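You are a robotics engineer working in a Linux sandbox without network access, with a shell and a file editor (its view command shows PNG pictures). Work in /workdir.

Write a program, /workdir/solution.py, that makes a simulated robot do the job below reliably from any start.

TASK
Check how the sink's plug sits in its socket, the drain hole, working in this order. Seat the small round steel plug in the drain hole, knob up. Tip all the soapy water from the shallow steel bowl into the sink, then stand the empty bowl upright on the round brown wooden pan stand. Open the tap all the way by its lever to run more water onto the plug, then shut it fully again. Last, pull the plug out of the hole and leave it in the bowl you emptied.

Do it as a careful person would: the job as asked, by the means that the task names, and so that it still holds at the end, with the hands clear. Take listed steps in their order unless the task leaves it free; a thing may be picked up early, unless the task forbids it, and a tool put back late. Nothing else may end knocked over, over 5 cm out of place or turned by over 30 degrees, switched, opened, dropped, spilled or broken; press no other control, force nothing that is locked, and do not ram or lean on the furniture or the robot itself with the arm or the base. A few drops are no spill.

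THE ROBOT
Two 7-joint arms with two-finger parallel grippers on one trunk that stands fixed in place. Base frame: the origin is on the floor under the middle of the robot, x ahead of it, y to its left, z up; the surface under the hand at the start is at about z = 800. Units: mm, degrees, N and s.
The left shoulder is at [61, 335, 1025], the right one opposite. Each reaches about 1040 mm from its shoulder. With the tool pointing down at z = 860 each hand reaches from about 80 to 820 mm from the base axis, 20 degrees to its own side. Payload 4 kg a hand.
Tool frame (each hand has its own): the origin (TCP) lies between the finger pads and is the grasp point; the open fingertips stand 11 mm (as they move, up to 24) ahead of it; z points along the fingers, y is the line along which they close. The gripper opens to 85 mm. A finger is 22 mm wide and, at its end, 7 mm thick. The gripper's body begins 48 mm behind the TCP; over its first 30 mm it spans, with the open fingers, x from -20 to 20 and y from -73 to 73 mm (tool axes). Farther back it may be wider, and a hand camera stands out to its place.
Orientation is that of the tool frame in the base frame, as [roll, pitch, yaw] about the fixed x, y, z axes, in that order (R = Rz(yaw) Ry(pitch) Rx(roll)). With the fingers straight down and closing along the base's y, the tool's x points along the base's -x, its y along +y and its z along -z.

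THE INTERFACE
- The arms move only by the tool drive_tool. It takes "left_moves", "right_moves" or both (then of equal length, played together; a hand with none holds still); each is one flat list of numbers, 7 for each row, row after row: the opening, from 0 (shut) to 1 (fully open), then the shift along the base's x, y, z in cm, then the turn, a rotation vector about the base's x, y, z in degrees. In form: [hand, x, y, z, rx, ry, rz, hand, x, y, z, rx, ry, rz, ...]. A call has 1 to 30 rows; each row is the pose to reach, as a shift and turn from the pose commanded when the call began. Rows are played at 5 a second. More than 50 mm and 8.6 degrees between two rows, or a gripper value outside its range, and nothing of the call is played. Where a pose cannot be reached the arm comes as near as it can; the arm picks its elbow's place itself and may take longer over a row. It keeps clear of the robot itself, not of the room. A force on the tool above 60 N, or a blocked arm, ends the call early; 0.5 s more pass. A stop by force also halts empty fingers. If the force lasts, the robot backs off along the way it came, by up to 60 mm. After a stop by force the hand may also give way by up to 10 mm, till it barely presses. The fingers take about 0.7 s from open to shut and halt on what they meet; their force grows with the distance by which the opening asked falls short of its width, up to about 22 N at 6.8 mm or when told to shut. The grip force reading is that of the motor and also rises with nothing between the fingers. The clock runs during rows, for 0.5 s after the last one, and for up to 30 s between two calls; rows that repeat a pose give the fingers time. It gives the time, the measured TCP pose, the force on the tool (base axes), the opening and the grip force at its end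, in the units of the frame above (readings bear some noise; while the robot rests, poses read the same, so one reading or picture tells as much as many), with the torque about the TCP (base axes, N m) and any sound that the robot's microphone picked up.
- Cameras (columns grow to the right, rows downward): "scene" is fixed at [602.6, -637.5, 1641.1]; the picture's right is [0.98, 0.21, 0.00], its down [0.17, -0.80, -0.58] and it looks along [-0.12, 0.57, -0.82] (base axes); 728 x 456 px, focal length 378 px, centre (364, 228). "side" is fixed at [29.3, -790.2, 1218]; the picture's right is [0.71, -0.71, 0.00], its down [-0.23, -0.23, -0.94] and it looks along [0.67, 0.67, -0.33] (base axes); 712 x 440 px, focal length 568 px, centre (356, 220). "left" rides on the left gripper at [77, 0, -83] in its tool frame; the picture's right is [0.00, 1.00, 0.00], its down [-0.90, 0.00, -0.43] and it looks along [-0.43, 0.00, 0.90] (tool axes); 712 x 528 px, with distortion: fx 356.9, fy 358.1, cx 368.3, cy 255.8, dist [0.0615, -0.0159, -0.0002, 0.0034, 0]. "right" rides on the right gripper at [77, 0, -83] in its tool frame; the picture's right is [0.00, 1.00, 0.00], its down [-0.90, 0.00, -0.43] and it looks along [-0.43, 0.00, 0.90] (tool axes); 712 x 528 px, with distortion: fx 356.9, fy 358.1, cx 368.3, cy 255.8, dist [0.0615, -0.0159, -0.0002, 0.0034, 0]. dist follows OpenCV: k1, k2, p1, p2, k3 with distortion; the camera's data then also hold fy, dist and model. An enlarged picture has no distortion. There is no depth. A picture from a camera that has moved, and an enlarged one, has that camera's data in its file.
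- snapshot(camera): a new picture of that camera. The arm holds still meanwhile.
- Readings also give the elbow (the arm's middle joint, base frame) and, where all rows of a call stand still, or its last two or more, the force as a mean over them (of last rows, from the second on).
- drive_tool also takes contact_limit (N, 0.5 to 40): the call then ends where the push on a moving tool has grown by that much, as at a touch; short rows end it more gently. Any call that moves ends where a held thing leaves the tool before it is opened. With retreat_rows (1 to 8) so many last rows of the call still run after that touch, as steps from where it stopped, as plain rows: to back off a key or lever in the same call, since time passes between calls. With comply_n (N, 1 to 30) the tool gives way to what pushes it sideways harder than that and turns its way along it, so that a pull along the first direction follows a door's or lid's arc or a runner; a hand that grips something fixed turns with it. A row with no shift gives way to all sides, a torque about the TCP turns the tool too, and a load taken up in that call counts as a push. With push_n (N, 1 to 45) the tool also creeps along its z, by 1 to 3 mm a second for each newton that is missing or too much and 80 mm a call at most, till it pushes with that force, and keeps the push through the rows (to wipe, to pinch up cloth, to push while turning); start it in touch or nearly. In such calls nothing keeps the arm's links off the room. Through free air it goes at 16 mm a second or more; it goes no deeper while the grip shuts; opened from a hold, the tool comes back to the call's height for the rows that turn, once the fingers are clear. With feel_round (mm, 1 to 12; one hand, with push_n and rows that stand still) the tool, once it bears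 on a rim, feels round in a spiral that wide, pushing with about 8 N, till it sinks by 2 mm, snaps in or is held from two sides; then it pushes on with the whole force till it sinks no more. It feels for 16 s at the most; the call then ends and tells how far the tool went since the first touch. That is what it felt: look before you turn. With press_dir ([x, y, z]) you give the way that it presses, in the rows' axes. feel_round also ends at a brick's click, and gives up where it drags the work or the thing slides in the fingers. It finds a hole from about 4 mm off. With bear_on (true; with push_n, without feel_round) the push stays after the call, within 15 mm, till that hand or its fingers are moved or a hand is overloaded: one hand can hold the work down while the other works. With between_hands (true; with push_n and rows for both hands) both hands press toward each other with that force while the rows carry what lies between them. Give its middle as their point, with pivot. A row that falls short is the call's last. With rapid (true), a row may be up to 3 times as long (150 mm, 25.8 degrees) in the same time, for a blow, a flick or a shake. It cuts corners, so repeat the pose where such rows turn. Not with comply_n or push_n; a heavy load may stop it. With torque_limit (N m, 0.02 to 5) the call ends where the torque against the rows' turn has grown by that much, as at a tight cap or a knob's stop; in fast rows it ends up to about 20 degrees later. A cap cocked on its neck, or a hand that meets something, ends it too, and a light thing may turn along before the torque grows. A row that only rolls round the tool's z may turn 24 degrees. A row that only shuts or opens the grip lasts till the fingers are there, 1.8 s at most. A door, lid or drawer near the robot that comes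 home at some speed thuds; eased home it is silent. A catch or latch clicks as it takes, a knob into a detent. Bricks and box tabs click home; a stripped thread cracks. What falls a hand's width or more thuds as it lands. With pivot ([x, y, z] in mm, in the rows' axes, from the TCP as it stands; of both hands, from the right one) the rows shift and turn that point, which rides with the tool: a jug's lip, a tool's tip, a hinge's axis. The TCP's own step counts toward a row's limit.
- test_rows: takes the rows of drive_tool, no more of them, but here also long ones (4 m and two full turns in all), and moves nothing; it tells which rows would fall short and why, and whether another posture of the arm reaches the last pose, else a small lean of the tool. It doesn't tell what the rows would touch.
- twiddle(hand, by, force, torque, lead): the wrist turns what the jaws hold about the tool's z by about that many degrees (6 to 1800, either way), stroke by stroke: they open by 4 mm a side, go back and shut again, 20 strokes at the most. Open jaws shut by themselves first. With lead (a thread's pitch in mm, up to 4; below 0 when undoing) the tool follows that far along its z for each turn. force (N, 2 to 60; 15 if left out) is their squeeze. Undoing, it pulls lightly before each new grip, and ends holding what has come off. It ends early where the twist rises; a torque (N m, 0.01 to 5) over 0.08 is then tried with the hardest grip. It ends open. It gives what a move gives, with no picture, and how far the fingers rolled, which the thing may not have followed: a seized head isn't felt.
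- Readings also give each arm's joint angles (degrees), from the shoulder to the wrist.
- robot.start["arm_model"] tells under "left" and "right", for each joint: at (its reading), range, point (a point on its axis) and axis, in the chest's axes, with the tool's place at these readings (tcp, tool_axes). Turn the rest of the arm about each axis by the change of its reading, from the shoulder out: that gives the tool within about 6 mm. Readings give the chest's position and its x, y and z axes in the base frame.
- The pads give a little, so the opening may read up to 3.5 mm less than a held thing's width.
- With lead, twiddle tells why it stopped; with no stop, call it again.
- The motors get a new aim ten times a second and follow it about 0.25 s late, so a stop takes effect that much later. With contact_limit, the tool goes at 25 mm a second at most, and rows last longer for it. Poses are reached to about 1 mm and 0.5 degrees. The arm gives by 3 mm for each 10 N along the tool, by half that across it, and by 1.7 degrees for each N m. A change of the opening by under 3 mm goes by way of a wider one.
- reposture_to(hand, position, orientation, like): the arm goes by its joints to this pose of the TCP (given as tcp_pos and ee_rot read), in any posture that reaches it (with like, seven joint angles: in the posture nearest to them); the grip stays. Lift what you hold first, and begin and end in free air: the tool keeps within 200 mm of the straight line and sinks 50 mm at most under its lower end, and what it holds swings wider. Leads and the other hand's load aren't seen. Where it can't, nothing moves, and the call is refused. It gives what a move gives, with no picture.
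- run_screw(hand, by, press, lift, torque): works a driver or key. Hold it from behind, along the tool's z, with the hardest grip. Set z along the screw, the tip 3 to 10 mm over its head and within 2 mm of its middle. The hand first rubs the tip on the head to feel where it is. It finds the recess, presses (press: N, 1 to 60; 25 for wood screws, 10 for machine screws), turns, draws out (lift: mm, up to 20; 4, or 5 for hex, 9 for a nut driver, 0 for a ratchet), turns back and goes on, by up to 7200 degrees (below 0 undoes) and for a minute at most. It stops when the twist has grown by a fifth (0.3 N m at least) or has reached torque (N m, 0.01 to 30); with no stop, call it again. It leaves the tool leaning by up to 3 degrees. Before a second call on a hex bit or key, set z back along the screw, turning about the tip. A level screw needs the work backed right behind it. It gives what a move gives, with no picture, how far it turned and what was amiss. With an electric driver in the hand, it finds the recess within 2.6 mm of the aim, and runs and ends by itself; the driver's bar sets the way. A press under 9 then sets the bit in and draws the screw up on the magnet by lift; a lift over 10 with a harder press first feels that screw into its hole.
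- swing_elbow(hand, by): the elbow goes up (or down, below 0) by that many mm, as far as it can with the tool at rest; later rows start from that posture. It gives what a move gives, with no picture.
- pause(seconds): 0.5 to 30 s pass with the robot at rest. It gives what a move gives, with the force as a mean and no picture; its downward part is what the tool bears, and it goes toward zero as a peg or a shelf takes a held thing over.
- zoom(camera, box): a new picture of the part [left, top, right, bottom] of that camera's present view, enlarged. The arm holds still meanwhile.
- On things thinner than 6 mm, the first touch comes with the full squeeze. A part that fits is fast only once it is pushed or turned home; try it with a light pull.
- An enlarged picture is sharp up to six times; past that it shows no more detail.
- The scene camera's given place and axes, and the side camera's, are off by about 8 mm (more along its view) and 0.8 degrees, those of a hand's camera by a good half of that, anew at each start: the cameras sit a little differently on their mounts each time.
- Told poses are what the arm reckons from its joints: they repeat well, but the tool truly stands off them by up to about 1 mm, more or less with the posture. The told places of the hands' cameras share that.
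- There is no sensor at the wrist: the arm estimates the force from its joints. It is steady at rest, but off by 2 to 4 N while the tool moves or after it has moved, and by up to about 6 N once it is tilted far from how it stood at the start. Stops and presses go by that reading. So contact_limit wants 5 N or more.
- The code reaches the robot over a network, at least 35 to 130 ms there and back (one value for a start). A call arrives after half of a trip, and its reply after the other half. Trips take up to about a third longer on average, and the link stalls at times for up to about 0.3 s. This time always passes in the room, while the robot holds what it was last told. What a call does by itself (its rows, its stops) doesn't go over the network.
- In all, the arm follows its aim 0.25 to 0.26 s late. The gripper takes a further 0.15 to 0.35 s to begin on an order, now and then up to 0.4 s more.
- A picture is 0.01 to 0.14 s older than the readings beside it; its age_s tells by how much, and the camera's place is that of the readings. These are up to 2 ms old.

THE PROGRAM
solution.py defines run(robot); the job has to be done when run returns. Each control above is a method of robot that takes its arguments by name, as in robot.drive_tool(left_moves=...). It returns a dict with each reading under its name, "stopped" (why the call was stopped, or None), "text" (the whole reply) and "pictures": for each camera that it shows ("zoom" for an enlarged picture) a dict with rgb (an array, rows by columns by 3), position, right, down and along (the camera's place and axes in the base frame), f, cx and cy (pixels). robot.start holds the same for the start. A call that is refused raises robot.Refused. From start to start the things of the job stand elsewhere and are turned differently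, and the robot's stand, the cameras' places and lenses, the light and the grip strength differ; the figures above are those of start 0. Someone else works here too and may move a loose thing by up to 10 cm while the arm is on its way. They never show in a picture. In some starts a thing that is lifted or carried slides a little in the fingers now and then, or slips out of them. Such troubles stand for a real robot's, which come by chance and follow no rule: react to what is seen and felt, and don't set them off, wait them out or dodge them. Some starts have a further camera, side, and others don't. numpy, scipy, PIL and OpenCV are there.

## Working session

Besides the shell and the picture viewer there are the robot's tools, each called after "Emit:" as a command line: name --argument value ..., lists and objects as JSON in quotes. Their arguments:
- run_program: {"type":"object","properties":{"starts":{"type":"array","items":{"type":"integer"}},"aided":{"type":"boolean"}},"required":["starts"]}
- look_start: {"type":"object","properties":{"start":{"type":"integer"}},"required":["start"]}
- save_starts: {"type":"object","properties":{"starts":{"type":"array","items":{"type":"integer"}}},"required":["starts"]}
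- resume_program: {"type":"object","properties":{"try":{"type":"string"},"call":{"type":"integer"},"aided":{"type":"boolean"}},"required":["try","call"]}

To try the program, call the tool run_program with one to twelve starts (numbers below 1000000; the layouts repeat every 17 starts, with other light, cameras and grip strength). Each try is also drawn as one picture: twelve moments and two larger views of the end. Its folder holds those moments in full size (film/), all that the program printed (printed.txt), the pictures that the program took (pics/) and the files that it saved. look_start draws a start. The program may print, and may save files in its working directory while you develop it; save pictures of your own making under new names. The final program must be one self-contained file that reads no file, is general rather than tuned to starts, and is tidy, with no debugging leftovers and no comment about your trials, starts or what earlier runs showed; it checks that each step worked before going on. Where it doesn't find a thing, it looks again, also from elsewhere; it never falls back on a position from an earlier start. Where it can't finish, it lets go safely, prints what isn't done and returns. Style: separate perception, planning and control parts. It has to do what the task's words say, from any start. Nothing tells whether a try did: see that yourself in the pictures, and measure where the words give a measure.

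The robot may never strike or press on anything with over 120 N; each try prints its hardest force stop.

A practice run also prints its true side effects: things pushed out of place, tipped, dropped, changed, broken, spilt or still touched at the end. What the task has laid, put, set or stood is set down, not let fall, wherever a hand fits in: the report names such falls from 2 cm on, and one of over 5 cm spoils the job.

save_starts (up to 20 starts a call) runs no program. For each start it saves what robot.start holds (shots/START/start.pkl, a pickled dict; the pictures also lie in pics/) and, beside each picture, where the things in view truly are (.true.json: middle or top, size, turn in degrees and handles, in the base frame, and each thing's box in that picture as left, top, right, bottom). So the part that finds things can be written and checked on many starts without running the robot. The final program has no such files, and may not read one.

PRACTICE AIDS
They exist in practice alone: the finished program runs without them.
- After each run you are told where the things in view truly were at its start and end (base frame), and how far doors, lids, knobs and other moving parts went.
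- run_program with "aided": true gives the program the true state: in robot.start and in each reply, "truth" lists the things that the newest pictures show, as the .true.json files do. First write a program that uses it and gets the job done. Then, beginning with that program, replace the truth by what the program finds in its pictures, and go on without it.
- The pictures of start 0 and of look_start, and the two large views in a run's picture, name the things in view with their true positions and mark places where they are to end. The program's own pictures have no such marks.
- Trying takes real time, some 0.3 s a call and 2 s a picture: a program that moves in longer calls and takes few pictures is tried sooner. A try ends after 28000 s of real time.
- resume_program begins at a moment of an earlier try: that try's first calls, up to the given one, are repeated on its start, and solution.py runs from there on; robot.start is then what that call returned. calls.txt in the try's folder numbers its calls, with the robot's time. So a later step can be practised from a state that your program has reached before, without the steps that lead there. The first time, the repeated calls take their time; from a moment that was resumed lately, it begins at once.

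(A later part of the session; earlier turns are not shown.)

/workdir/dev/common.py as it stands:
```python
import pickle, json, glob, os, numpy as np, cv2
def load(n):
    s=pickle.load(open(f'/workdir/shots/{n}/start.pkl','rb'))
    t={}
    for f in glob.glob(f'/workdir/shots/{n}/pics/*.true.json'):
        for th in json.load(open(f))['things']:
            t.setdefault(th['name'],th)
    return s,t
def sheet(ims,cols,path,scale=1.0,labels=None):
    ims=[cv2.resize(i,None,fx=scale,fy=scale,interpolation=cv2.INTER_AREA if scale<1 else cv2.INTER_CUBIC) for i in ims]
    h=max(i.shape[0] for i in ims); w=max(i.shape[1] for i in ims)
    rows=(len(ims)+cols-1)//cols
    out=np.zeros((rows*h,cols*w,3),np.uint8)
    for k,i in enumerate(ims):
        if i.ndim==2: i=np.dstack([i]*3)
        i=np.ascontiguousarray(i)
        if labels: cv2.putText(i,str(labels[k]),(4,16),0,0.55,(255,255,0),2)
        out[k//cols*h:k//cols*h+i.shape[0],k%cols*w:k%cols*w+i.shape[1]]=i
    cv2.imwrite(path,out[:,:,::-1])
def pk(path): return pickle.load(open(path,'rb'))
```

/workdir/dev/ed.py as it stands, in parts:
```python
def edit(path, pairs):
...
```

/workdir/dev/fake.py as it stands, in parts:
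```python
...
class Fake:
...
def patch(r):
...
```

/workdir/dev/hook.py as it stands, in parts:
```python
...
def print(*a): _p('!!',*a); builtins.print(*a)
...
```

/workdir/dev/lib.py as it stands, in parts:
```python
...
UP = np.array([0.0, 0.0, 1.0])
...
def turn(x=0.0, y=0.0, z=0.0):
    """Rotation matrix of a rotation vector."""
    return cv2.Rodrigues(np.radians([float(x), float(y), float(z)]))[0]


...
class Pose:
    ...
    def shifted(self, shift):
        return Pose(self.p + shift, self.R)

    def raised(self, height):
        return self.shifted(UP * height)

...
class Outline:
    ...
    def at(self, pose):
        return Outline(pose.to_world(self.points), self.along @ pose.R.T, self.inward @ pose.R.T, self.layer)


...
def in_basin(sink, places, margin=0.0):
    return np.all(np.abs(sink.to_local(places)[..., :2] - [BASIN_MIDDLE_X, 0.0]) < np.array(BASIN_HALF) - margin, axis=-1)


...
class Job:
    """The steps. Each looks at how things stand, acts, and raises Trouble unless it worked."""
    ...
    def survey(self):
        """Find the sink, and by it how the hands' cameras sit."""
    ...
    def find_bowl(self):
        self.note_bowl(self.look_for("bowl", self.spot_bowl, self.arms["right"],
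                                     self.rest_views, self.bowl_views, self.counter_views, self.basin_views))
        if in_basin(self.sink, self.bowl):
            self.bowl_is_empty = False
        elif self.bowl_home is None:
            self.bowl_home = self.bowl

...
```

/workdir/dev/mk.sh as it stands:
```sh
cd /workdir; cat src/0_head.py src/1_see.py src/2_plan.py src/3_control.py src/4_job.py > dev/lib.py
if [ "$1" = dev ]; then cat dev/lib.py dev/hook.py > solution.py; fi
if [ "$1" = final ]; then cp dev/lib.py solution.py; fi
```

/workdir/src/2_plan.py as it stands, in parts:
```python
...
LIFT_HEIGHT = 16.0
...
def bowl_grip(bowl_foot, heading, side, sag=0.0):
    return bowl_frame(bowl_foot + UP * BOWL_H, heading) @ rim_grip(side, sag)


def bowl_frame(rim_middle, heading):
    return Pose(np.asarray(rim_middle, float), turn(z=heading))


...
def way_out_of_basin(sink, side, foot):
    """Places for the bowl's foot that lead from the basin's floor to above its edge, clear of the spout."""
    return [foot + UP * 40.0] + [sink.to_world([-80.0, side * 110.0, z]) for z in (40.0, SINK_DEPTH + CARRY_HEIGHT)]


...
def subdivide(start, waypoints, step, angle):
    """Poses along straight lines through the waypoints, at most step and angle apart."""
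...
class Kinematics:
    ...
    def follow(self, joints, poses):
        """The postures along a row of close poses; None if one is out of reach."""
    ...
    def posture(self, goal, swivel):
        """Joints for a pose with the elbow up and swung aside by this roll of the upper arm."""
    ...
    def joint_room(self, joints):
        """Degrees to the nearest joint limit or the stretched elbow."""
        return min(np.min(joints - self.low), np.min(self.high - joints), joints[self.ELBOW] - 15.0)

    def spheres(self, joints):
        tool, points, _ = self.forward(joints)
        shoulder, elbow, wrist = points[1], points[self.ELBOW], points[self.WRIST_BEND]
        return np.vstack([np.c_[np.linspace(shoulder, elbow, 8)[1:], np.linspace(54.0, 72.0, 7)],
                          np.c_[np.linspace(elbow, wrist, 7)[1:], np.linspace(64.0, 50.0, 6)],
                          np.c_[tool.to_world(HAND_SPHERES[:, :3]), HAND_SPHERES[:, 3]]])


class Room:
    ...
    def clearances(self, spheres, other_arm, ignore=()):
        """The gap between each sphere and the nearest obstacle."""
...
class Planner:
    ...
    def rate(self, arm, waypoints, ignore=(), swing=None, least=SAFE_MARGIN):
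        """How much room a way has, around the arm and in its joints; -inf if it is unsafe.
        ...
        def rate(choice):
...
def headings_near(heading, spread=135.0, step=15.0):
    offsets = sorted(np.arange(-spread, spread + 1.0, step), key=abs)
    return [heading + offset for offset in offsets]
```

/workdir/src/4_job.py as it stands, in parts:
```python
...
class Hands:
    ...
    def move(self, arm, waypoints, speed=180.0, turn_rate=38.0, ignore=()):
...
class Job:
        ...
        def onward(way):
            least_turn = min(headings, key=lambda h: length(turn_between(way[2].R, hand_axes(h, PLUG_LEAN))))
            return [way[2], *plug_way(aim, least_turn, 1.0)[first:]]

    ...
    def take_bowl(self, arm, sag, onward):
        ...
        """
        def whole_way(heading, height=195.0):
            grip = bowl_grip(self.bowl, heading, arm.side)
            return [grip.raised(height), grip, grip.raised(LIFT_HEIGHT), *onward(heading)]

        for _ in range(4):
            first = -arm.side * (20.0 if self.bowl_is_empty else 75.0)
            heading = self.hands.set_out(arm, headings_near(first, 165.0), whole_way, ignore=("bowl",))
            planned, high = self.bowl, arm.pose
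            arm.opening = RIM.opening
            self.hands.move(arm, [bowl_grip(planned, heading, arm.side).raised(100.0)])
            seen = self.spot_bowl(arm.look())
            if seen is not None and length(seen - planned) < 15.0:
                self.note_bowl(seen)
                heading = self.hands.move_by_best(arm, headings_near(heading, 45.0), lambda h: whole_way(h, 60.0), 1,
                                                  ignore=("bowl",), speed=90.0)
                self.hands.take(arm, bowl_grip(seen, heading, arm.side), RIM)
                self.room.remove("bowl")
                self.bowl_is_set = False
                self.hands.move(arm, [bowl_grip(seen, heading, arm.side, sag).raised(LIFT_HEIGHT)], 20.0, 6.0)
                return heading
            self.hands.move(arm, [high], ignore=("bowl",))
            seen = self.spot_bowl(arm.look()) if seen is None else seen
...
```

```bash
cd /workdir/dev; cat > t_fetch.py <<'E'
from fake import *
k=int(sys.argv[1]); off=eval(sys.argv[2])
rng=np.random.default_rng(k); r=Fake(k%17,rng); patch(r); home=r.at['bowl'].copy()
job=Job(r); job.survey(); r.at['plug']=r.drain.copy(); job.bowl_home=home; r.at['bowl']=r.drain+off
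job.find_bowl(); arm=job.arms['right']; print(job.bowl-r.drain)
P=job.hands.planner
for h in headings_near(75,165):
    grip=bowl_grip(job.bowl,h,arm.side); way=[grip.raised(195),grip,grip.raised(16)]+[bowl_grip(f,h,arm.side,5) for f in way_out_of_basin(job.sink,arm.side,job.bowl)]
    q=arm.model.posture(way[0],0.)
    if q is None: print(h,'no posture'); continue
    poses=subdivide(way[0],way[1:],30,7); Q=arm.model.follow(q,poses)
    if Q is None: print(h,'unreach'); continue
    o=job.arms['left']; G=np.array([job.room.clearances(arm.model.spheres(x),o.model.spheres(o.joints),('bowl',)) for x in [q]+Q]); i,j=np.unravel_index(G.argmin(),G.shape)
    print(h,round(G.min()),'step',i,len(Q),'sphere',j,(arm.model.spheres(([q]+Q)[i])[j,:3]-r.drain),'jr',round(min(arm.model.joint_room(x) for x in Q)),P.rate(arm,way,('bowl',),q))
E
python t_fetch.py 2 '[-80,-57,0]'; python t_fetch.py 7 '[19,-77,0]'
```

```text
[-80. -56.   0.]
75.0 -105 step 7 17 sphere 24 [-217.  -55.   85.] jr 8 -inf
60.0 -105 step 7 17 sphere 24 [-212.  -19.   85.] jr 14 -inf
90.0 -105 step 7 17 sphere 24 [-213.  -90.   85.] jr 0 -inf
45.0 -27 step 7 17 sphere 14 [-197.  -42.  157.] jr 17 -inf
105.0 -24 step 12 17 sphere 22 [-146. -216.  169.] jr 8 -inf
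30.0 -22 step 7 17 sphere 15 [-206.  -17.  187.] jr 24 -inf
120.0 -54 step 11 17 sphere 22 [-117. -229.  143.] jr 11 -inf
15.0 -15 step 7 17 sphere 15 [-192.   14.  187.] jr 22 -inf
135.0 -70 step 11 17 sphere 24 [-154. -231.  120.] jr 12 -inf
0.0 4 step 7 17 sphere 15 [-169.   41.  187.] jr 46 -inf
150.0 -94 step 11 17 sphere 25 [-127. -222.   92.] jr 14 -inf
-15.0 11 step 6 17 sphere 13 [-110.   43.  155.] jr 58 -inf
165.0 -94 step 11 17 sphere 25 [ -96. -230.   92.] jr 12 -inf
-30.0 11 step 6 17 sphere 13 [-83.  48. 155.] jr 48 -inf
180.0 -94 step 11 17 sphere 25 [ -64. -230.   92.] jr 3 -inf
-45.0 -19 step 17 17 sphere 23 [  0.   5. 381.] jr 33 -inf
195.0 no posture
-60.0 -12 step 17 17 sphere 23 [ 27. -20. 381.] jr 15 -inf
210.0 no posture
-75.0 unreach
225.0 no posture
-90.0 no posture
240.0 no posture
[ 19. -77.   0.]
75.0 -70 step 13 19 sphere 24 [-221. -107.  120.] jr 17 -inf
60.0 -70 step 13 19 sphere 24 [-216.  -71.  120.] jr 16 -inf
90.0 -70 step 13 19 sphere 24 [-217. -144.  120.] jr 15 -inf
45.0 -23 step 13 19 sphere 22 [-205. -106.  143.] jr 18 -inf
105.0 -24 step 13 19 sphere 22 [-146. -216.  143.] jr 13 -inf
30.0 -17 step 13 19 sphere 22 [-199.  -73.  143.] jr 25 -inf
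120.0 -54 step 13 19 sphere 22 [-117. -229.  143.] jr 14 -inf
15.0 -4 step 13 19 sphere 22 [-186.  -44.  143.] jr 34 -inf
135.0 -70 step 12 19 sphere 24 [-128. -223.  120.] jr 14 -inf
0.0 -15 step 0 19 sphere 27 [ -6.  -6. 393.] jr 45 -inf
150.0 -94 step 13 19 sphere 25 [-126. -222.   92.] jr 14 -inf
-15.0 -33 step 0 19 sphere 27 [ 14.  -2. 393.] jr 47 -inf
165.0 -94 step 13 19 sphere 25 [ -96. -230.   92.] jr 10 -inf
-30.0 -18 step 0 19 sphere 27 [ 33.  -4. 393.] jr 28 -inf
180.0 no posture
-45.0 -19 step 19 19 sphere 23 [  0.   5. 381.] jr -4 -inf
195.0 no posture
-60.0 no posture
210.0 no posture
-75.0 no posture
225.0 no posture
-90.0 no posture
240.0 no posture
```

```bash
cd /workdir/dev; python - <<'E'
from ed import edit
edit('2_plan.py',[
("""def bowl_frame(rim_middle, heading):""",
"""def bowl_way(bowl_foot, heading, side, slant):
    \"\"\"The way down to the bowl's wall: far, near, just above, there. A slant way ducks under the spout.\"\"\"
    grip, back = bowl_grip(bowl_foot, heading, side), -slant * turn(z=heading)[:, 0]
    return [grip.shifted(100.0 * back + 195.0 * UP), grip.shifted(30.0 * back + 100.0 * UP), grip.raised(60.0), grip]


def bowl_frame(rim_middle, heading):"""),
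])
edit('4_job.py',[
("""        def whole_way(heading, height=195.0):
            grip = bowl_grip(self.bowl, heading, arm.side)
            return [grip.raised(height), grip, grip.raised(LIFT_HEIGHT), *onward(heading)]
""","""        def whole_way(heading):
            way = bowl_way(self.bowl, heading, arm.side, float(in_basin(self.sink, self.bowl)))
            return [*way, way[-1].raised(LIFT_HEIGHT), *onward(heading)]
"""),
("""            self.hands.move(arm, [bowl_grip(planned, heading, arm.side).raised(100.0)])
""","""            self.hands.move(arm, whole_way(heading)[1:2])
"""),
("""lambda h: whole_way(h, 60.0), 1,""","""lambda h: whole_way(h)[2:], 1,"""),
])
E
sh mk.sh; export OMP_NUM_THREADS=1; time python cover.py fetch 'range(20)'
```

```text
fetch 8 drain 673.0 [ 38. -31.   0.] [' has no safe way there', ' has no safe way there', ' has no safe way there', 'FAILED']
fetch 10 drain 623.0 [ 54. -82.   0.] [' has no safe way there', ' has no safe way there', ' has no safe way there', 'FAILED']
== fetch 18 of 20
real	1m21.279s
user	2m35.325s
sys	0m0.487s
```

```bash
cd /workdir/dev; export OMP_NUM_THREADS=1; time python fake.py 'range(17)' 'dict(verbose=True,slip=.1,move=.03)' | cut -c1-250; sh mk.sh dev; cat o.sh
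```

```text
0 0 OK  t444 cpu31 carry 18/68 q6/wall/lim [24. 76. 31.] [ 1. 14.] moved plug [ 48. 278. 170.] | slip bowl 25 -> [-105. -350.  170.] | slip bowl 31 -> [ -33. -257.  170.] | slip bowl 39 -> [ -20. -137.    0.] | slip bowl 65 -> [  -3. -267.  170.] | s
1 0 OK  t472 cpu39 carry 28/31 q6/wall/lim [22. 94. 10.] [ 0. 12.] moved plug [-212.  363.  170.] | slip plug 16 -> [ 6. -2.  0.] | slip bowl 37 -> [ -20. -230.  170.] | slip bowl 50 -> [  97. -382.  183.] | slip plug 217 -> [ -26. -115.    0.] | sli
2 0 OK  t440 cpu31 carry 20/67 q6/wall/lim [21. 66. 10.] [ 1. 18.] moved plug [-112.  381.  170.] | slip bowl 23 -> [ -93. -359.  170.] | slip bowl 31 -> [ -25. -248.  170.] | slip bowl 39 -> [ -20. -137.    0.] | slip bowl 64 -> [  96. -318.  170.] 
3 0 OK  t440 cpu38 carry 28/34 q6/wall/lim [18. 66. 13.] [10.  6.] moved plug [-196.  416.  170.] | slip bowl 22 -> [-235. -415.  170.] | slip bowl 25 -> [-183. -368.  170.] | slip bowl 32 -> [ -20. -240.  170.] | slip bowl 50 -> [  -8. -419.  183.] 
4 0 OK  t472 cpu42 carry 27/52 q6/wall/lim [17. 86. 31.] [17.  6.] moved plug [-134.  418.  170.] | slip bowl 22 -> [-112. -400.  170.] | slip bowl 29 -> [ -52. -293.  170.] | slip bowl 36 -> [ -20. -233.  170.] | slip bowl 65 -> [   4. -271.  170.] 
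5 0 OK  t489 cpu36 carry 18/90 q6/wall/lim [19. 74. 21.] [ 0. 11.] moved plug [103. 288. 170.] | slip bowl 38 -> [ -25. -236.  170.] | slip bowl 44 -> [ -19. -137.    0.] | slip bowl 40 -> [ -13. -247.  170.] | slip bowl 14 -> [  -8. -244.  170.] | s
6 0 OK  t471 cpu40 carry 25/54 q6/wall/lim [18. 84. 17.] [ 1. 10.] moved plug [-149.  271.  170.] | slip bowl 27 -> [-127. -328.  170.] | slip bowl 31 -> [ -26. -247.  170.] | slip bowl 37 -> [ -20. -231.  170.] | slip bowl 49 -> [  -8. -263.  170.] 
7 0 OK  t441 cpu31 carry 18/69 q6/wall/lim [17. 81. 28.] [ 1. 11.] moved plug [-24. 277. 170.] | slip bowl 28 -> [ -63. -290.  170.] | slip bowl 33 -> [ -23. -243.  170.] | slip bowl 39 -> [ -20. -137.    0.] | slip bowl 64 -> [  67. -321.  170.] | s
9 0 OK  t447 cpu34 carry 25/32 q6/wall/lim [20. 68. 11.] [ 1. 12.] moved plug [-100.  347.  170.] | slip bowl 22 -> [-230. -396.  170.] | slip bowl 25 -> [-189. -360.  170.] | slip bowl 31 -> [ -34. -250.  170.] | slip bowl 50 -> [  60. -404.  183.] 
8 0 OK  t429 cpu36 carry 26/34 q6/wall/lim [20. 84. 12.] [ 1. 11.] moved plug [-243.  366.  170.] | slip bowl 23 -> [-229. -407.  170.] | slip bowl 25 -> [-174. -359.  170.] | slip bowl 33 -> [ -19. -238.  170.] | slip bowl 50 -> [  10. -351.  183.] 
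11 0 OK  t421 cpu25 carry 18/71 q6/wall/lim [21. 70. 17.] [ 0. 10.] moved plug [  6. 342. 170.] | slip bowl 43 -> [ -26. -137.    0.] | slip bowl 202 -> [-119.  -83.    0.] | slip bowl 46 -> [ -13. -258.  170.] | slip bowl 21 -> [  -9. -254.  170.]
10 0 OK  t447 cpu30 carry 18/67 q6/wall/lim [25. 73. 29.] [ 1. 13.] moved plug [ 17. 306. 170.] | slip bowl 23 -> [-152. -396.  170.] | slip bowl 27 -> [ -94. -326.  170.] | slip bowl 43 -> [ -20. -137.    0.] | slip bowl 61 -> [ -11. -260.  170.] | 
12 0 OK  t442 cpu31 carry 18/68 q6/wall/lim [18. 81. 28.] [1. 7.] moved plug [-33. 270. 170.] | slip bowl 24 -> [-166. -351.  170.] | slip bowl 28 -> [ -86. -290.  170.] | slip bowl 39 -> [ -20. -137.    0.] | slip bowl 57 -> [ -11. -258.  170.] | sl
13 0 OK  t443 cpu32 carry 18/67 q6/wall/lim [16. 70. 24.] [1. 9.] moved plug [-10. 338. 170.] | slip bowl 23 -> [-153. -359.  170.] | slip bowl 28 -> [ -80. -293.  170.] | slip bowl 39 -> [ -20. -137.    0.] | slip bowl 65 -> [  29. -298.  170.] | sl
15 0 OK  t409 cpu36 carry 20/48 q6/wall/lim [15. 70. 23.] [1. 7.] moved plug [-82. 349. 170.] | slip bowl 24 -> [-210. -341.  170.] | slip bowl 26 -> [-135. -299.  170.] | slip bowl 43 -> [ -20. -137.    0.] | slip bowl 50 -> [  17. -367.  183.] | sl
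14 0 OK  t473 cpu46 carry 28/35 q6/wall/lim [21. 73.  6.] [11.  6.] moved plug [-234.  368.  170.] | slip bowl 23 -> [-242. -355.  170.] | slip bowl 25 -> [-178. -318.  170.] | slip bowl 36 -> [ -20. -233.  170.] | slip bowl 50 -> [  30. -357.  183.]
16 0 OK  t444 cpu36 carry 25/34 q6/wall/lim [23. 81.  8.] [1. 8.] moved plug [-165.  318.  170.] | slip bowl 23 -> [-208. -402.  170.] | slip bowl 25 -> [-154. -351.  170.] | slip bowl 33 -> [ -18. -239.  170.] | slip bowl 50 -> [ 129. -359.  183.] |
17 of 17
# o.sh RUN [grep pattern]
for d in /workdir/runs/$(printf %03d $1)_start*; do echo "== $d"; if [ -n "$2" ]; then grep -E "$2" $d/out.txt | cut -c1-230; else cut -c1-230 $d/out.txt; fi; done
real	5m14.761s
user	9m54.106s
sys	0m0.716s
```

Emit:
run_program --starts '[60,61,62,63,64,65,66,67,68,69,70,71]' --aided true

```text
start 60: the program ran to its end; ended at 325 s after 160 calls; force stops 0; side effects: none; picture: runs/023_start60/film.png
truly, at the start (base frame, mm): plug middle [457.0, 386.0, 813.0], turned -2.0 degrees; kitchen sink plug hole top [623.0, 0.0, 630.0], turned -90.0 degrees; steel bowl of soapy water middle [391.0, -397.0, 829.0], turned -100.0 degrees; sink bowl middle [594.0, 0.0, 642.0], turned -90.0 degrees; wooden pan stand middle [679.0, -416.0, 807.0], turned -25.0 degrees; tap lever middle [828.0, -60.0, 872.0], turned to 0.0 degrees (shut 0.0, open 40.0); tap spout middle [750.0, 0.0, 1072.0], turned to 0.0 degrees (shut 0.0, open 60.0); washing-up liquid middle [711.0, 390.0, 912.0], turned -90.0 degrees
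truly, at the end (base frame, mm): plug middle [682.0, -415.0, 830.0], turned -66.0 degrees; kitchen sink plug hole top [623.0, 0.0, 630.0], turned -90.0 degrees; steel bowl of soapy water middle [680.0, -416.0, 842.0], turned 175.0 degrees; sink bowl middle [594.0, 0.0, 642.0], turned -90.0 degrees; wooden pan stand middle [679.0, -416.0, 806.0], turned -25.0 degrees; tap lever middle [828.0, -60.0, 872.0], turned to 0.1 degrees (shut 0.0, open 40.0); washing-up liquid middle [711.0, 390.0, 912.0], turned -90.0 degrees; tap spout middle [750.0, 0.0, 1072.0], turned to -0.0 degrees (shut 0.0, open 60.0)
truly, parts that move: tap lever turns from 0 (shut) to 40 (open) degrees: 0 at the start, 0 to 40 on the way, 0.1 at the end; tap spout turns from 0 (shut) to 60 (open) degrees: 0 at the start, 0 to 0 on the way, -0 at the end; kitchen scale tare button slides from 0 (shut) to 2 (open) mm: -0 at the start, -0 to -0 on the way, -0 at the end; dial turns from 0 (shut) to 355 (open) degrees: 0 at the start, 0 to 0 on the way, 0 at the end
Trouble in the step 'pull the plug and leave it in the bowl': the fingers missed the plug
The job is done.

start 61: the program ran to its end; ended at 274 s after 139 calls; force stops 0; side effects: none; picture: runs/023_start61/film.png
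truly, at the start (base frame, mm): plug middle [648.0, 378.0, 813.0], turned 135.0 degrees; kitchen sink plug hole top [623.0, 0.0, 630.0], turned -90.0 degrees; steel bowl of soapy water middle [467.0, -398.0, 829.0], turned 10.0 degrees; sink bowl middle [594.0, 0.0, 642.0], turned -90.0 degrees; wooden pan stand middle [706.0, -400.0, 807.0], turned -11.0 degrees; tap lever middle [828.0, -60.0, 872.0], turned to 0.0 degrees (shut 0.0, open 40.0); tap spout middle [750.0, 0.0, 1072.0], turned to 0.0 degrees (shut 0.0, open 60.0); kitchen scale middle [470.0, -630.0, 809.0], turned -90.0 degrees
truly, at the end (base frame, mm): plug middle [703.0, -399.0, 830.0], turned 65.0 degrees; kitchen sink plug hole top [623.0, 0.0, 630.0], turned -90.0 degrees; steel bowl of soapy water middle [705.0, -399.0, 842.0], turned -46.0 degrees; sink bowl middle [594.0, 0.0, 642.0], turned -90.0 degrees; wooden pan stand middle [706.0, -400.0, 806.0], turned -11.0 degrees; tap lever middle [828.0, -60.0, 872.0], turned to 0.0 degrees (shut 0.0, open 40.0); tap spout middle [750.0, 0.0, 1072.0], turned to -0.0 degrees (shut 0.0, open 60.0); washing-up liquid middle [829.0, 390.0, 912.0], turned -90.0 degrees
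truly, parts that move: tap lever turns from 0 (shut) to 40 (open) degrees: 0 at the start, 0 to 40 on the way, 0 at the end; tap spout turns from 0 (shut) to 60 (open) degrees: 0 at the start, 0 to 0 on the way, -0 at the end; kitchen scale tare button slides from 0 (shut) to 2 (open) mm: -0 at the start, -0 to -0 on the way, -0 at the end; dial turns from 0 (shut) to 355 (open) degrees: 0 at the start, 0 to 0 on the way, 0 at the end
The job is done.

start 62: the program ran to its end; ended at 305 s after 151 calls; force stops 0; side effects: none; picture: runs/023_start62/film.png
truly, at the start (base frame, mm): plug middle [587.0, 414.0, 813.0], turned -164.0 degrees; kitchen sink plug hole top [573.0, 0.0, 630.0], turned -90.0 degrees; steel bowl of soapy water middle [389.0, -348.0, 829.0], turned 68.0 degrees; sink bowl middle [544.0, 0.0, 642.0], turned -90.0 degrees; wooden pan stand middle [686.0, -397.0, 807.0], turned 82.0 degrees; tap lever middle [778.0, -60.0, 872.0], turned to 0.0 degrees (shut 0.0, open 40.0); tap spout middle [700.0, 0.0, 1072.0], turned to 0.0 degrees (shut 0.0, open 60.0)
truly, at the end (base frame, mm): plug middle [687.0, -395.0, 830.0], turned 112.0 degrees; kitchen sink plug hole top [573.0, 0.0, 630.0], turned -90.0 degrees; steel bowl of soapy water middle [687.0, -395.0, 842.0], turned -17.0 degrees; sink bowl middle [544.0, 0.0, 642.0], turned -90.0 degrees; wooden pan stand middle [686.0, -397.0, 806.0], turned 82.0 degrees; tap lever middle [778.0, -60.0, 872.0], turned to -0.0 degrees (shut 0.0, open 40.0); tap spout middle [700.0, 0.0, 1072.0], turned to 0.0 degrees (shut 0.0, open 60.0); washing-up liquid middle [821.0, 390.0, 912.0], turned -90.0 degrees
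truly, parts that move: tap lever turns from 0 (shut) to 40 (open) degrees: 0 at the start, 0 to 40 on the way, -0 at the end; tap spout turns from 0 (shut) to 60 (open) degrees: 0 at the start, 0 to 0 on the way, 0 at the end; kitchen scale tare button slides from 0 (shut) to 2 (open) mm: -0 at the start, -0 to -0 on the way, -0 at the end; dial turns from 0 (shut) to 355 (open) degrees: 0 at the start, 0 to 0 on the way, 0 at the end
The job is done.

start 63: the program ran to its end; ended at 279 s after 143 calls; force stops 0; side effects: none; picture: runs/023_start63/film.png
truly, at the start (base frame, mm): plug middle [508.0, 304.0, 813.0], turned -12.0 degrees; kitchen sink plug hole top [623.0, 0.0, 630.0], turned -90.0 degrees; steel bowl of soapy water middle [441.0, -362.0, 829.0], turned 9.0 degrees; sink bowl middle [594.0, 0.0, 642.0], turned -90.0 degrees; wooden pan stand middle [682.0, -425.0, 807.0], turned 7.0 degrees; tap lever middle [828.0, -60.0, 872.0], turned to 0.0 degrees (shut 0.0, open 40.0); tap spout middle [750.0, 0.0, 1072.0], turned to 0.0 degrees (shut 0.0, open 60.0)
truly, at the end (base frame, mm): plug middle [683.0, -427.0, 830.0], turned -66.0 degrees; kitchen sink plug hole top [623.0, 0.0, 630.0], turned -90.0 degrees; steel bowl of soapy water middle [683.0, -427.0, 842.0], turned -60.0 degrees; sink bowl middle [594.0, 0.0, 642.0], turned -90.0 degrees; wooden pan stand middle [682.0, -425.0, 806.0], turned 7.0 degrees; tap lever middle [828.0, -60.0, 872.0], turned to -0.0 degrees (shut 0.0, open 40.0); tap spout middle [750.0, 0.0, 1072.0], turned to -0.0 degrees (shut 0.0, open 60.0); washing-up liquid middle [830.0, 390.0, 912.0], turned -90.0 degrees
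truly, parts that move: tap lever turns from 0 (shut) to 40 (open) degrees: 0 at the start, 0 to 40 on the way, -0 at the end; tap spout turns from 0 (shut) to 60 (open) degrees: 0 at the start, 0 to 0 on the way, -0 at the end; kitchen scale tare button slides from 0 (shut) to 2 (open) mm: -0 at the start, -0 to -0 on the way, -0 at the end; dial turns from 0 (shut) to 355 (open) degrees: 0 at the start, 0 to 0 on the way, 0 at the end
The job is done.

start 64: the program ran to its end; ended at 270 s after 137 calls; force stops 0; side effects: none; picture: runs/023_start64/film.png
truly, at the start (base frame, mm): plug middle [621.0, 410.0, 813.0], turned -129.0 degrees; kitchen sink plug hole top [623.0, 0.0, 630.0], turned -90.0 degrees; steel bowl of soapy water middle [466.0, -361.0, 829.0], turned 77.0 degrees; sink bowl middle [594.0, 0.0, 642.0], turned -90.0 degrees; wooden pan stand middle [733.0, -393.0, 807.0], turned -164.0 degrees; tap lever middle [828.0, -60.0, 872.0], turned to 0.0 degrees (shut 0.0, open 40.0); tap spout middle [750.0, 0.0, 1072.0], turned to 0.0 degrees (shut 0.0, open 60.0); kitchen scale middle [470.0, -630.0, 809.0], turned -90.0 degrees
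truly, at the end (base frame, mm): plug middle [734.0, -393.0, 830.0], turned 138.0 degrees; kitchen sink plug hole top [623.0, 0.0, 630.0], turned -90.0 degrees; steel bowl of soapy water middle [734.0, -392.0, 842.0], turned 20.0 degrees; sink bowl middle [594.0, 0.0, 642.0], turned -90.0 degrees; wooden pan stand middle [733.0, -393.0, 806.0], turned -164.0 degrees; tap lever middle [828.0, -60.0, 872.0], turned to -0.0 degrees (shut 0.0, open 40.0); tap spout middle [750.0, 0.0, 1072.0], turned to -0.0 degrees (shut 0.0, open 60.0); washing-up liquid middle [780.0, 440.0, 912.0], turned -90.0 degrees
truly, parts that move: tap lever turns from 0 (shut) to 40 (open) degrees: 0 at the start, 0 to 40 on the way, -0 at the end; tap spout turns from 0 (shut) to 60 (open) degrees: 0 at the start, 0 to 0 on the way, -0 at the end; kitchen scale tare button slides from 0 (shut) to 2 (open) mm: -0 at the start, -0 to -0 on the way, -0 at the end; dial turns from 0 (shut) to 355 (open) degrees: 0 at the start, 0 to 0 on the way, 0 at the end
The job is done.

start 65: the program ran to its end; ended at 279 s after 134 calls; force stops 0; side effects: none; picture: runs/023_start65/film.png
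truly, at the start (base frame, mm): plug middle [423.0, 407.0, 813.0], turned 6.0 degrees; kitchen sink plug hole top [723.0, 0.0, 630.0], turned -90.0 degrees; steel bowl of soapy water middle [465.0, -361.0, 829.0], turned -111.0 degrees; sink bowl middle [694.0, 0.0, 642.0], turned -90.0 degrees; wooden pan stand middle [743.0, -348.0, 807.0], turned 153.0 degrees; tap lever middle [928.0, -60.0, 872.0], turned to 0.0 degrees (shut 0.0, open 40.0); tap spout middle [850.0, 0.0, 1072.0], turned to 0.0 degrees (shut 0.0, open 60.0)
truly, at the end (base frame, mm): plug middle [743.0, -344.0, 830.0], turned -84.0 degrees; kitchen sink plug hole top [723.0, 0.0, 630.0], turned -90.0 degrees; steel bowl of soapy water middle [742.0, -346.0, 842.0], turned -166.0 degrees; sink bowl middle [694.0, 0.0, 642.0], turned -90.0 degrees; wooden pan stand middle [743.0, -348.0, 806.0], turned 153.0 degrees; tap lever middle [928.0, -60.0, 872.0], turned to -0.0 degrees (shut 0.0, open 40.0); washing-up liquid middle [880.0, 353.0, 912.0], turned -90.0 degrees; tap spout middle [850.0, 0.0, 1072.0], turned to 0.0 degrees (shut 0.0, open 60.0)
truly, parts that move: tap lever turns from 0 (shut) to 40 (open) degrees: 0 at the start, 0 to 40 on the way, -0 at the end; tap spout turns from 0 (shut) to 60 (open) degrees: 0 at the start, 0 to 0 on the way, 0 at the end; kitchen scale tare button slides from 0 (shut) to 2 (open) mm: -0 at the start, -0 to -0 on the way, -0 at the end
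The job is done.

start 66: the program ran to its end; ended at 265 s after 134 calls; force stops 0; side effects: none; picture: runs/023_start66/film.png
truly, at the start (base frame, mm): plug middle [525.0, 388.0, 813.0], turned 56.0 degrees; kitchen sink plug hole top [673.0, 0.0, 630.0], turned -90.0 degrees; steel bowl of soapy water middle [438.0, -353.0, 829.0], turned 44.0 degrees; sink bowl middle [644.0, 0.0, 642.0], turned -90.0 degrees; wooden pan stand middle [682.0, -381.0, 807.0], turned -146.0 degrees; tap lever middle [878.0, -60.0, 872.0], turned to 0.0 degrees (shut 0.0, open 40.0); tap spout middle [800.0, 0.0, 1072.0], turned to 0.0 degrees (shut 0.0, open 60.0)
truly, at the end (base frame, mm): plug middle [684.0, -380.0, 830.0], turned -37.0 degrees; kitchen sink plug hole top [673.0, 0.0, 630.0], turned -90.0 degrees; steel bowl of soapy water middle [685.0, -380.0, 842.0], turned -38.0 degrees; sink bowl middle [644.0, 0.0, 642.0], turned -90.0 degrees; wooden pan stand middle [682.0, -381.0, 806.0], turned -146.0 degrees; tap lever middle [878.0, -60.0, 872.0], turned to -0.0 degrees (shut 0.0, open 40.0); tap spout middle [800.0, 0.0, 1072.0], turned to -0.0 degrees (shut 0.0, open 60.0); washing-up liquid middle [830.0, 434.0, 912.0], turned -90.0 degrees
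truly, parts that move: tap lever turns from 0 (shut) to 40 (open) degrees: 0 at the start, 0 to 40 on the way, -0 at the end; tap spout turns from 0 (shut) to 60 (open) degrees: 0 at the start, 0 to 0 on the way, -0 at the end; kitchen scale tare button slides from 0 (shut) to 2 (open) mm: -0 at the start, -0 to -0 on the way, -0 at the end; dial turns from 0 (shut) to 355 (open) degrees: 0 at the start, 0 to 0 on the way, 0 at the end
The job is done.

start 67: the program ran to its end; ended at 285 s after 138 calls; force stops 0; side effects: none; picture: runs/023_start67/film.png
truly, at the start (base frame, mm): plug middle [392.0, 357.0, 813.0], turned 161.0 degrees; kitchen sink plug hole top [623.0, 0.0, 630.0], turned -90.0 degrees; steel bowl of soapy water middle [411.0, -404.0, 829.0], turned 169.0 degrees; sink bowl middle [594.0, 0.0, 642.0], turned -90.0 degrees; wooden pan stand middle [747.0, -354.0, 807.0], turned 152.0 degrees; tap lever middle [828.0, -60.0, 872.0], turned to 0.0 degrees (shut 0.0, open 40.0); tap spout middle [750.0, 0.0, 1072.0], turned to 0.0 degrees (shut 0.0, open 60.0)
truly, at the end (base frame, mm): plug middle [745.0, -356.0, 830.0], turned 72.0 degrees; kitchen sink plug hole top [623.0, 0.0, 630.0], turned -90.0 degrees; steel bowl of soapy water middle [748.0, -357.0, 842.0], turned 97.0 degrees; sink bowl middle [594.0, 0.0, 642.0], turned -90.0 degrees; wooden pan stand middle [747.0, -354.0, 806.0], turned 152.0 degrees; tap lever middle [828.0, -60.0, 872.0], turned to -0.0 degrees (shut 0.0, open 40.0); washing-up liquid middle [718.0, 390.0, 912.0], turned -90.0 degrees; tap spout middle [750.0, 0.0, 1072.0], turned to 0.0 degrees (shut 0.0, open 60.0)
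truly, parts that move: tap lever turns from 0 (shut) to 40 (open) degrees: 0 at the start, 0 to 40 on the way, -0 at the end; tap spout turns from 0 (shut) to 60 (open) degrees: 0 at the start, 0 to 0 on the way, 0 at the end; kitchen scale tare button slides from 0 (shut) to 2 (open) mm: -0 at the start, -0 to -0 on the way, -0 at the end; dial turns from 0 (shut) to 355 (open) degrees: 0 at the start, 0 to 0 on the way, 0 at the end
The job is done.

start 68: the program ran to its end; ended at 307 s after 151 calls; force stops 0; side effects: none; picture: runs/023_start68/film.png
truly, at the start (base frame, mm): plug middle [605.0, 317.0, 813.0], turned -127.0 degrees; kitchen sink plug hole top [623.0, 0.0, 630.0], turned -90.0 degrees; steel bowl of soapy water middle [480.0, -390.0, 829.0], turned 43.0 degrees; sink bowl middle [594.0, 0.0, 642.0], turned -90.0 degrees; wooden pan stand middle [739.0, -367.0, 807.0], turned 80.0 degrees; tap lever middle [828.0, -60.0, 872.0], turned to 0.0 degrees (shut 0.0, open 40.0); tap spout middle [750.0, 0.0, 1072.0], turned to 0.0 degrees (shut 0.0, open 60.0); kitchen scale middle [470.0, -630.0, 809.0], turned -90.0 degrees
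truly, at the end (base frame, mm): plug middle [737.0, -366.0, 830.0], turned 155.0 degrees; kitchen sink plug hole top [623.0, 0.0, 630.0], turned -90.0 degrees; steel bowl of soapy water middle [737.0, -366.0, 842.0], turned -12.0 degrees; sink bowl middle [594.0, 0.0, 642.0], turned -90.0 degrees; wooden pan stand middle [739.0, -367.0, 807.0], turned 80.0 degrees; tap lever middle [828.0, -60.0, 872.0], turned to -0.0 degrees (shut 0.0, open 40.0); tap spout middle [750.0, 0.0, 1072.0], turned to -0.0 degrees (shut 0.0, open 60.0); washing-up liquid middle [875.0, 390.0, 912.0], turned -90.0 degrees
truly, parts that move: tap lever turns from 0 (shut) to 40 (open) degrees: 0 at the start, 0 to 40 on the way, -0 at the end; tap spout turns from 0 (shut) to 60 (open) degrees: 0 at the start, 0 to 0 on the way, -0 at the end; kitchen scale tare button slides from 0 (shut) to 2 (open) mm: -0 at the start, -0 to -0 on the way, -0 at the end; dial turns from 0 (shut) to 355 (open) degrees: 0 at the start, 0 to 0 on the way, 0 at the end
Trouble in the step 'seat the plug in the drain': the fingers missed the plug
The job is done.

start 69: the program ran to its end; ended at 299 s after 146 calls; force stops 0; side effects: none; picture: runs/023_start69/film.png
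truly, at the start (base frame, mm): plug middle [295.0, 402.0, 813.0], turned -4.0 degrees; kitchen sink plug hole top [573.0, 0.0, 630.0], turned -90.0 degrees; steel bowl of soapy water middle [331.0, -368.0, 829.0], turned 125.0 degrees; sink bowl middle [544.0, 0.0, 642.0], turned -90.0 degrees; wooden pan stand middle [684.0, -406.0, 807.0], turned 11.0 degrees; tap lever middle [778.0, -60.0, 872.0], turned to 0.0 degrees (shut 0.0, open 40.0); tap spout middle [700.0, 0.0, 1072.0], turned to 0.0 degrees (shut 0.0, open 60.0); kitchen scale middle [420.0, -630.0, 809.0], turned -90.0 degrees; sponge middle [625.0, -610.0, 816.0]
truly, at the end (base frame, mm): plug middle [687.0, -403.0, 830.0], turned -150.0 degrees; kitchen sink plug hole top [573.0, 0.0, 630.0], turned -90.0 degrees; steel bowl of soapy water middle [687.0, -404.0, 842.0], turned 28.0 degrees; sink bowl middle [544.0, 0.0, 642.0], turned -90.0 degrees; wooden pan stand middle [684.0, -406.0, 806.0], turned 11.0 degrees; tap lever middle [778.0, -60.0, 872.0], turned to -0.0 degrees (shut 0.0, open 40.0); tap spout middle [700.0, 0.0, 1072.0], turned to -0.0 degrees (shut 0.0, open 60.0); washing-up liquid middle [730.0, 442.0, 912.0], turned -90.0 degrees
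truly, parts that move: tap lever turns from 0 (shut) to 40 (open) degrees: 0 at the start, 0 to 40 on the way, -0 at the end; tap spout turns from 0 (shut) to 60 (open) degrees: 0 at the start, 0 to 0 on the way, -0 at the end; kitchen scale tare button slides from 0 (shut) to 2 (open) mm: -0 at the start, -0 to -0 on the way, -0 at the end; dial turns from 0 (shut) to 355 (open) degrees: 0 at the start, 0 to 0 on the way, 0 at the end
The job is done.

start 70: the program ran to its end; ended at 337 s after 171 calls; force stops 0; side effects: none; picture: runs/023_start70/film.png
truly, at the start (base frame, mm): plug middle [445.0, 420.0, 813.0], turned -86.0 degrees; kitchen sink plug hole top [623.0, 0.0, 630.0], turned -90.0 degrees; steel bowl of soapy water middle [528.0, -359.0, 829.0], turned -102.0 degrees; sink bowl middle [594.0, 0.0, 642.0], turned -90.0 degrees; wooden pan stand middle [825.0, -363.0, 807.0], turned -169.0 degrees; tap lever middle [828.0, -60.0, 872.0], turned to 0.0 degrees (shut 0.0, open 40.0); tap spout middle [750.0, 0.0, 1072.0], turned to 0.0 degrees (shut 0.0, open 60.0); kitchen scale middle [470.0, -630.0, 809.0], turned -90.0 degrees
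truly, at the end (base frame, mm): plug middle [807.0, -362.0, 830.0], turned -174.0 degrees; kitchen sink plug hole top [623.0, 0.0, 630.0], turned -90.0 degrees; steel bowl of soapy water middle [809.0, -363.0, 842.0], turned -159.0 degrees; sink bowl middle [594.0, 0.0, 642.0], turned -90.0 degrees; wooden pan stand middle [825.0, -363.0, 807.0], turned -169.0 degrees; tap lever middle [828.0, -60.0, 872.0], turned to -0.0 degrees (shut 0.0, open 40.0); tap spout middle [750.0, 0.0, 1072.0], turned to -0.0 degrees (shut 0.0, open 60.0); washing-up liquid middle [780.0, 435.0, 912.0], turned -90.0 degrees
truly, parts that move: tap lever turns from 0 (shut) to 40 (open) degrees: 0 at the start, 0 to 40 on the way, -0 at the end; tap spout turns from 0 (shut) to 60 (open) degrees: 0 at the start, 0 to 0 on the way, -0 at the end; kitchen scale tare button slides from 0 (shut) to 2 (open) mm: -0 at the start, -0 to -0 on the way, -0 at the end; dial turns from 0 (shut) to 355 (open) degrees: 0 at the start, 0 to 0 on the way, 0 at the end
Trouble in the step 'pull the plug and leave it in the bowl': the fingers missed the plug
The job is done.

start 71: the program ran to its end; ended at 268 s after 132 calls; force stops 0; side effects: none; picture: runs/023_start71/film.png
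truly, at the start (base frame, mm): plug middle [461.0, 455.0, 813.0], turned 117.0 degrees; kitchen sink plug hole top [723.0, 0.0, 630.0], turned -90.0 degrees; steel bowl of soapy water middle [486.0, -415.0, 829.0], turned 95.0 degrees; sink bowl middle [694.0, 0.0, 642.0], turned -90.0 degrees; wooden pan stand middle [704.0, -412.0, 807.0], turned -126.0 degrees; tap lever middle [928.0, -60.0, 872.0], turned to 0.0 degrees (shut 0.0, open 40.0); tap spout middle [850.0, 0.0, 1072.0], turned to 0.0 degrees (shut 0.0, open 60.0)
truly, at the end (base frame, mm): plug middle [702.0, -410.0, 830.0], turned 38.0 degrees; kitchen sink plug hole top [723.0, 0.0, 630.0], turned -90.0 degrees; steel bowl of soapy water middle [702.0, -410.0, 842.0], turned 41.0 degrees; sink bowl middle [694.0, 0.0, 642.0], turned -90.0 degrees; wooden pan stand middle [704.0, -412.0, 806.0], turned -126.0 degrees; tap lever middle [928.0, -60.0, 872.0], turned to 0.4 degrees (shut 0.0, open 40.0); washing-up liquid middle [825.0, 390.0, 912.0], turned -90.0 degrees; tap spout middle [850.0, 0.0, 1072.0], turned to 0.0 degrees (shut 0.0, open 60.0)
truly, parts that move: tap lever turns from 0 (shut) to 40 (open) degrees: 0 at the start, 0 to 40 on the way, 0.4 at the end; tap spout turns from 0 (shut) to 60 (open) degrees: 0 at the start, 0 to 0 on the way, 0 at the end; kitchen scale tare button slides from 0 (shut) to 2 (open) mm: -0 at the start, -0 to -0 on the way, -0 at the end; dial turns from 0 (shut) to 355 (open) degrees: 0 at the start, 0 to 0 on the way, 0 at the end
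The job is done.
```

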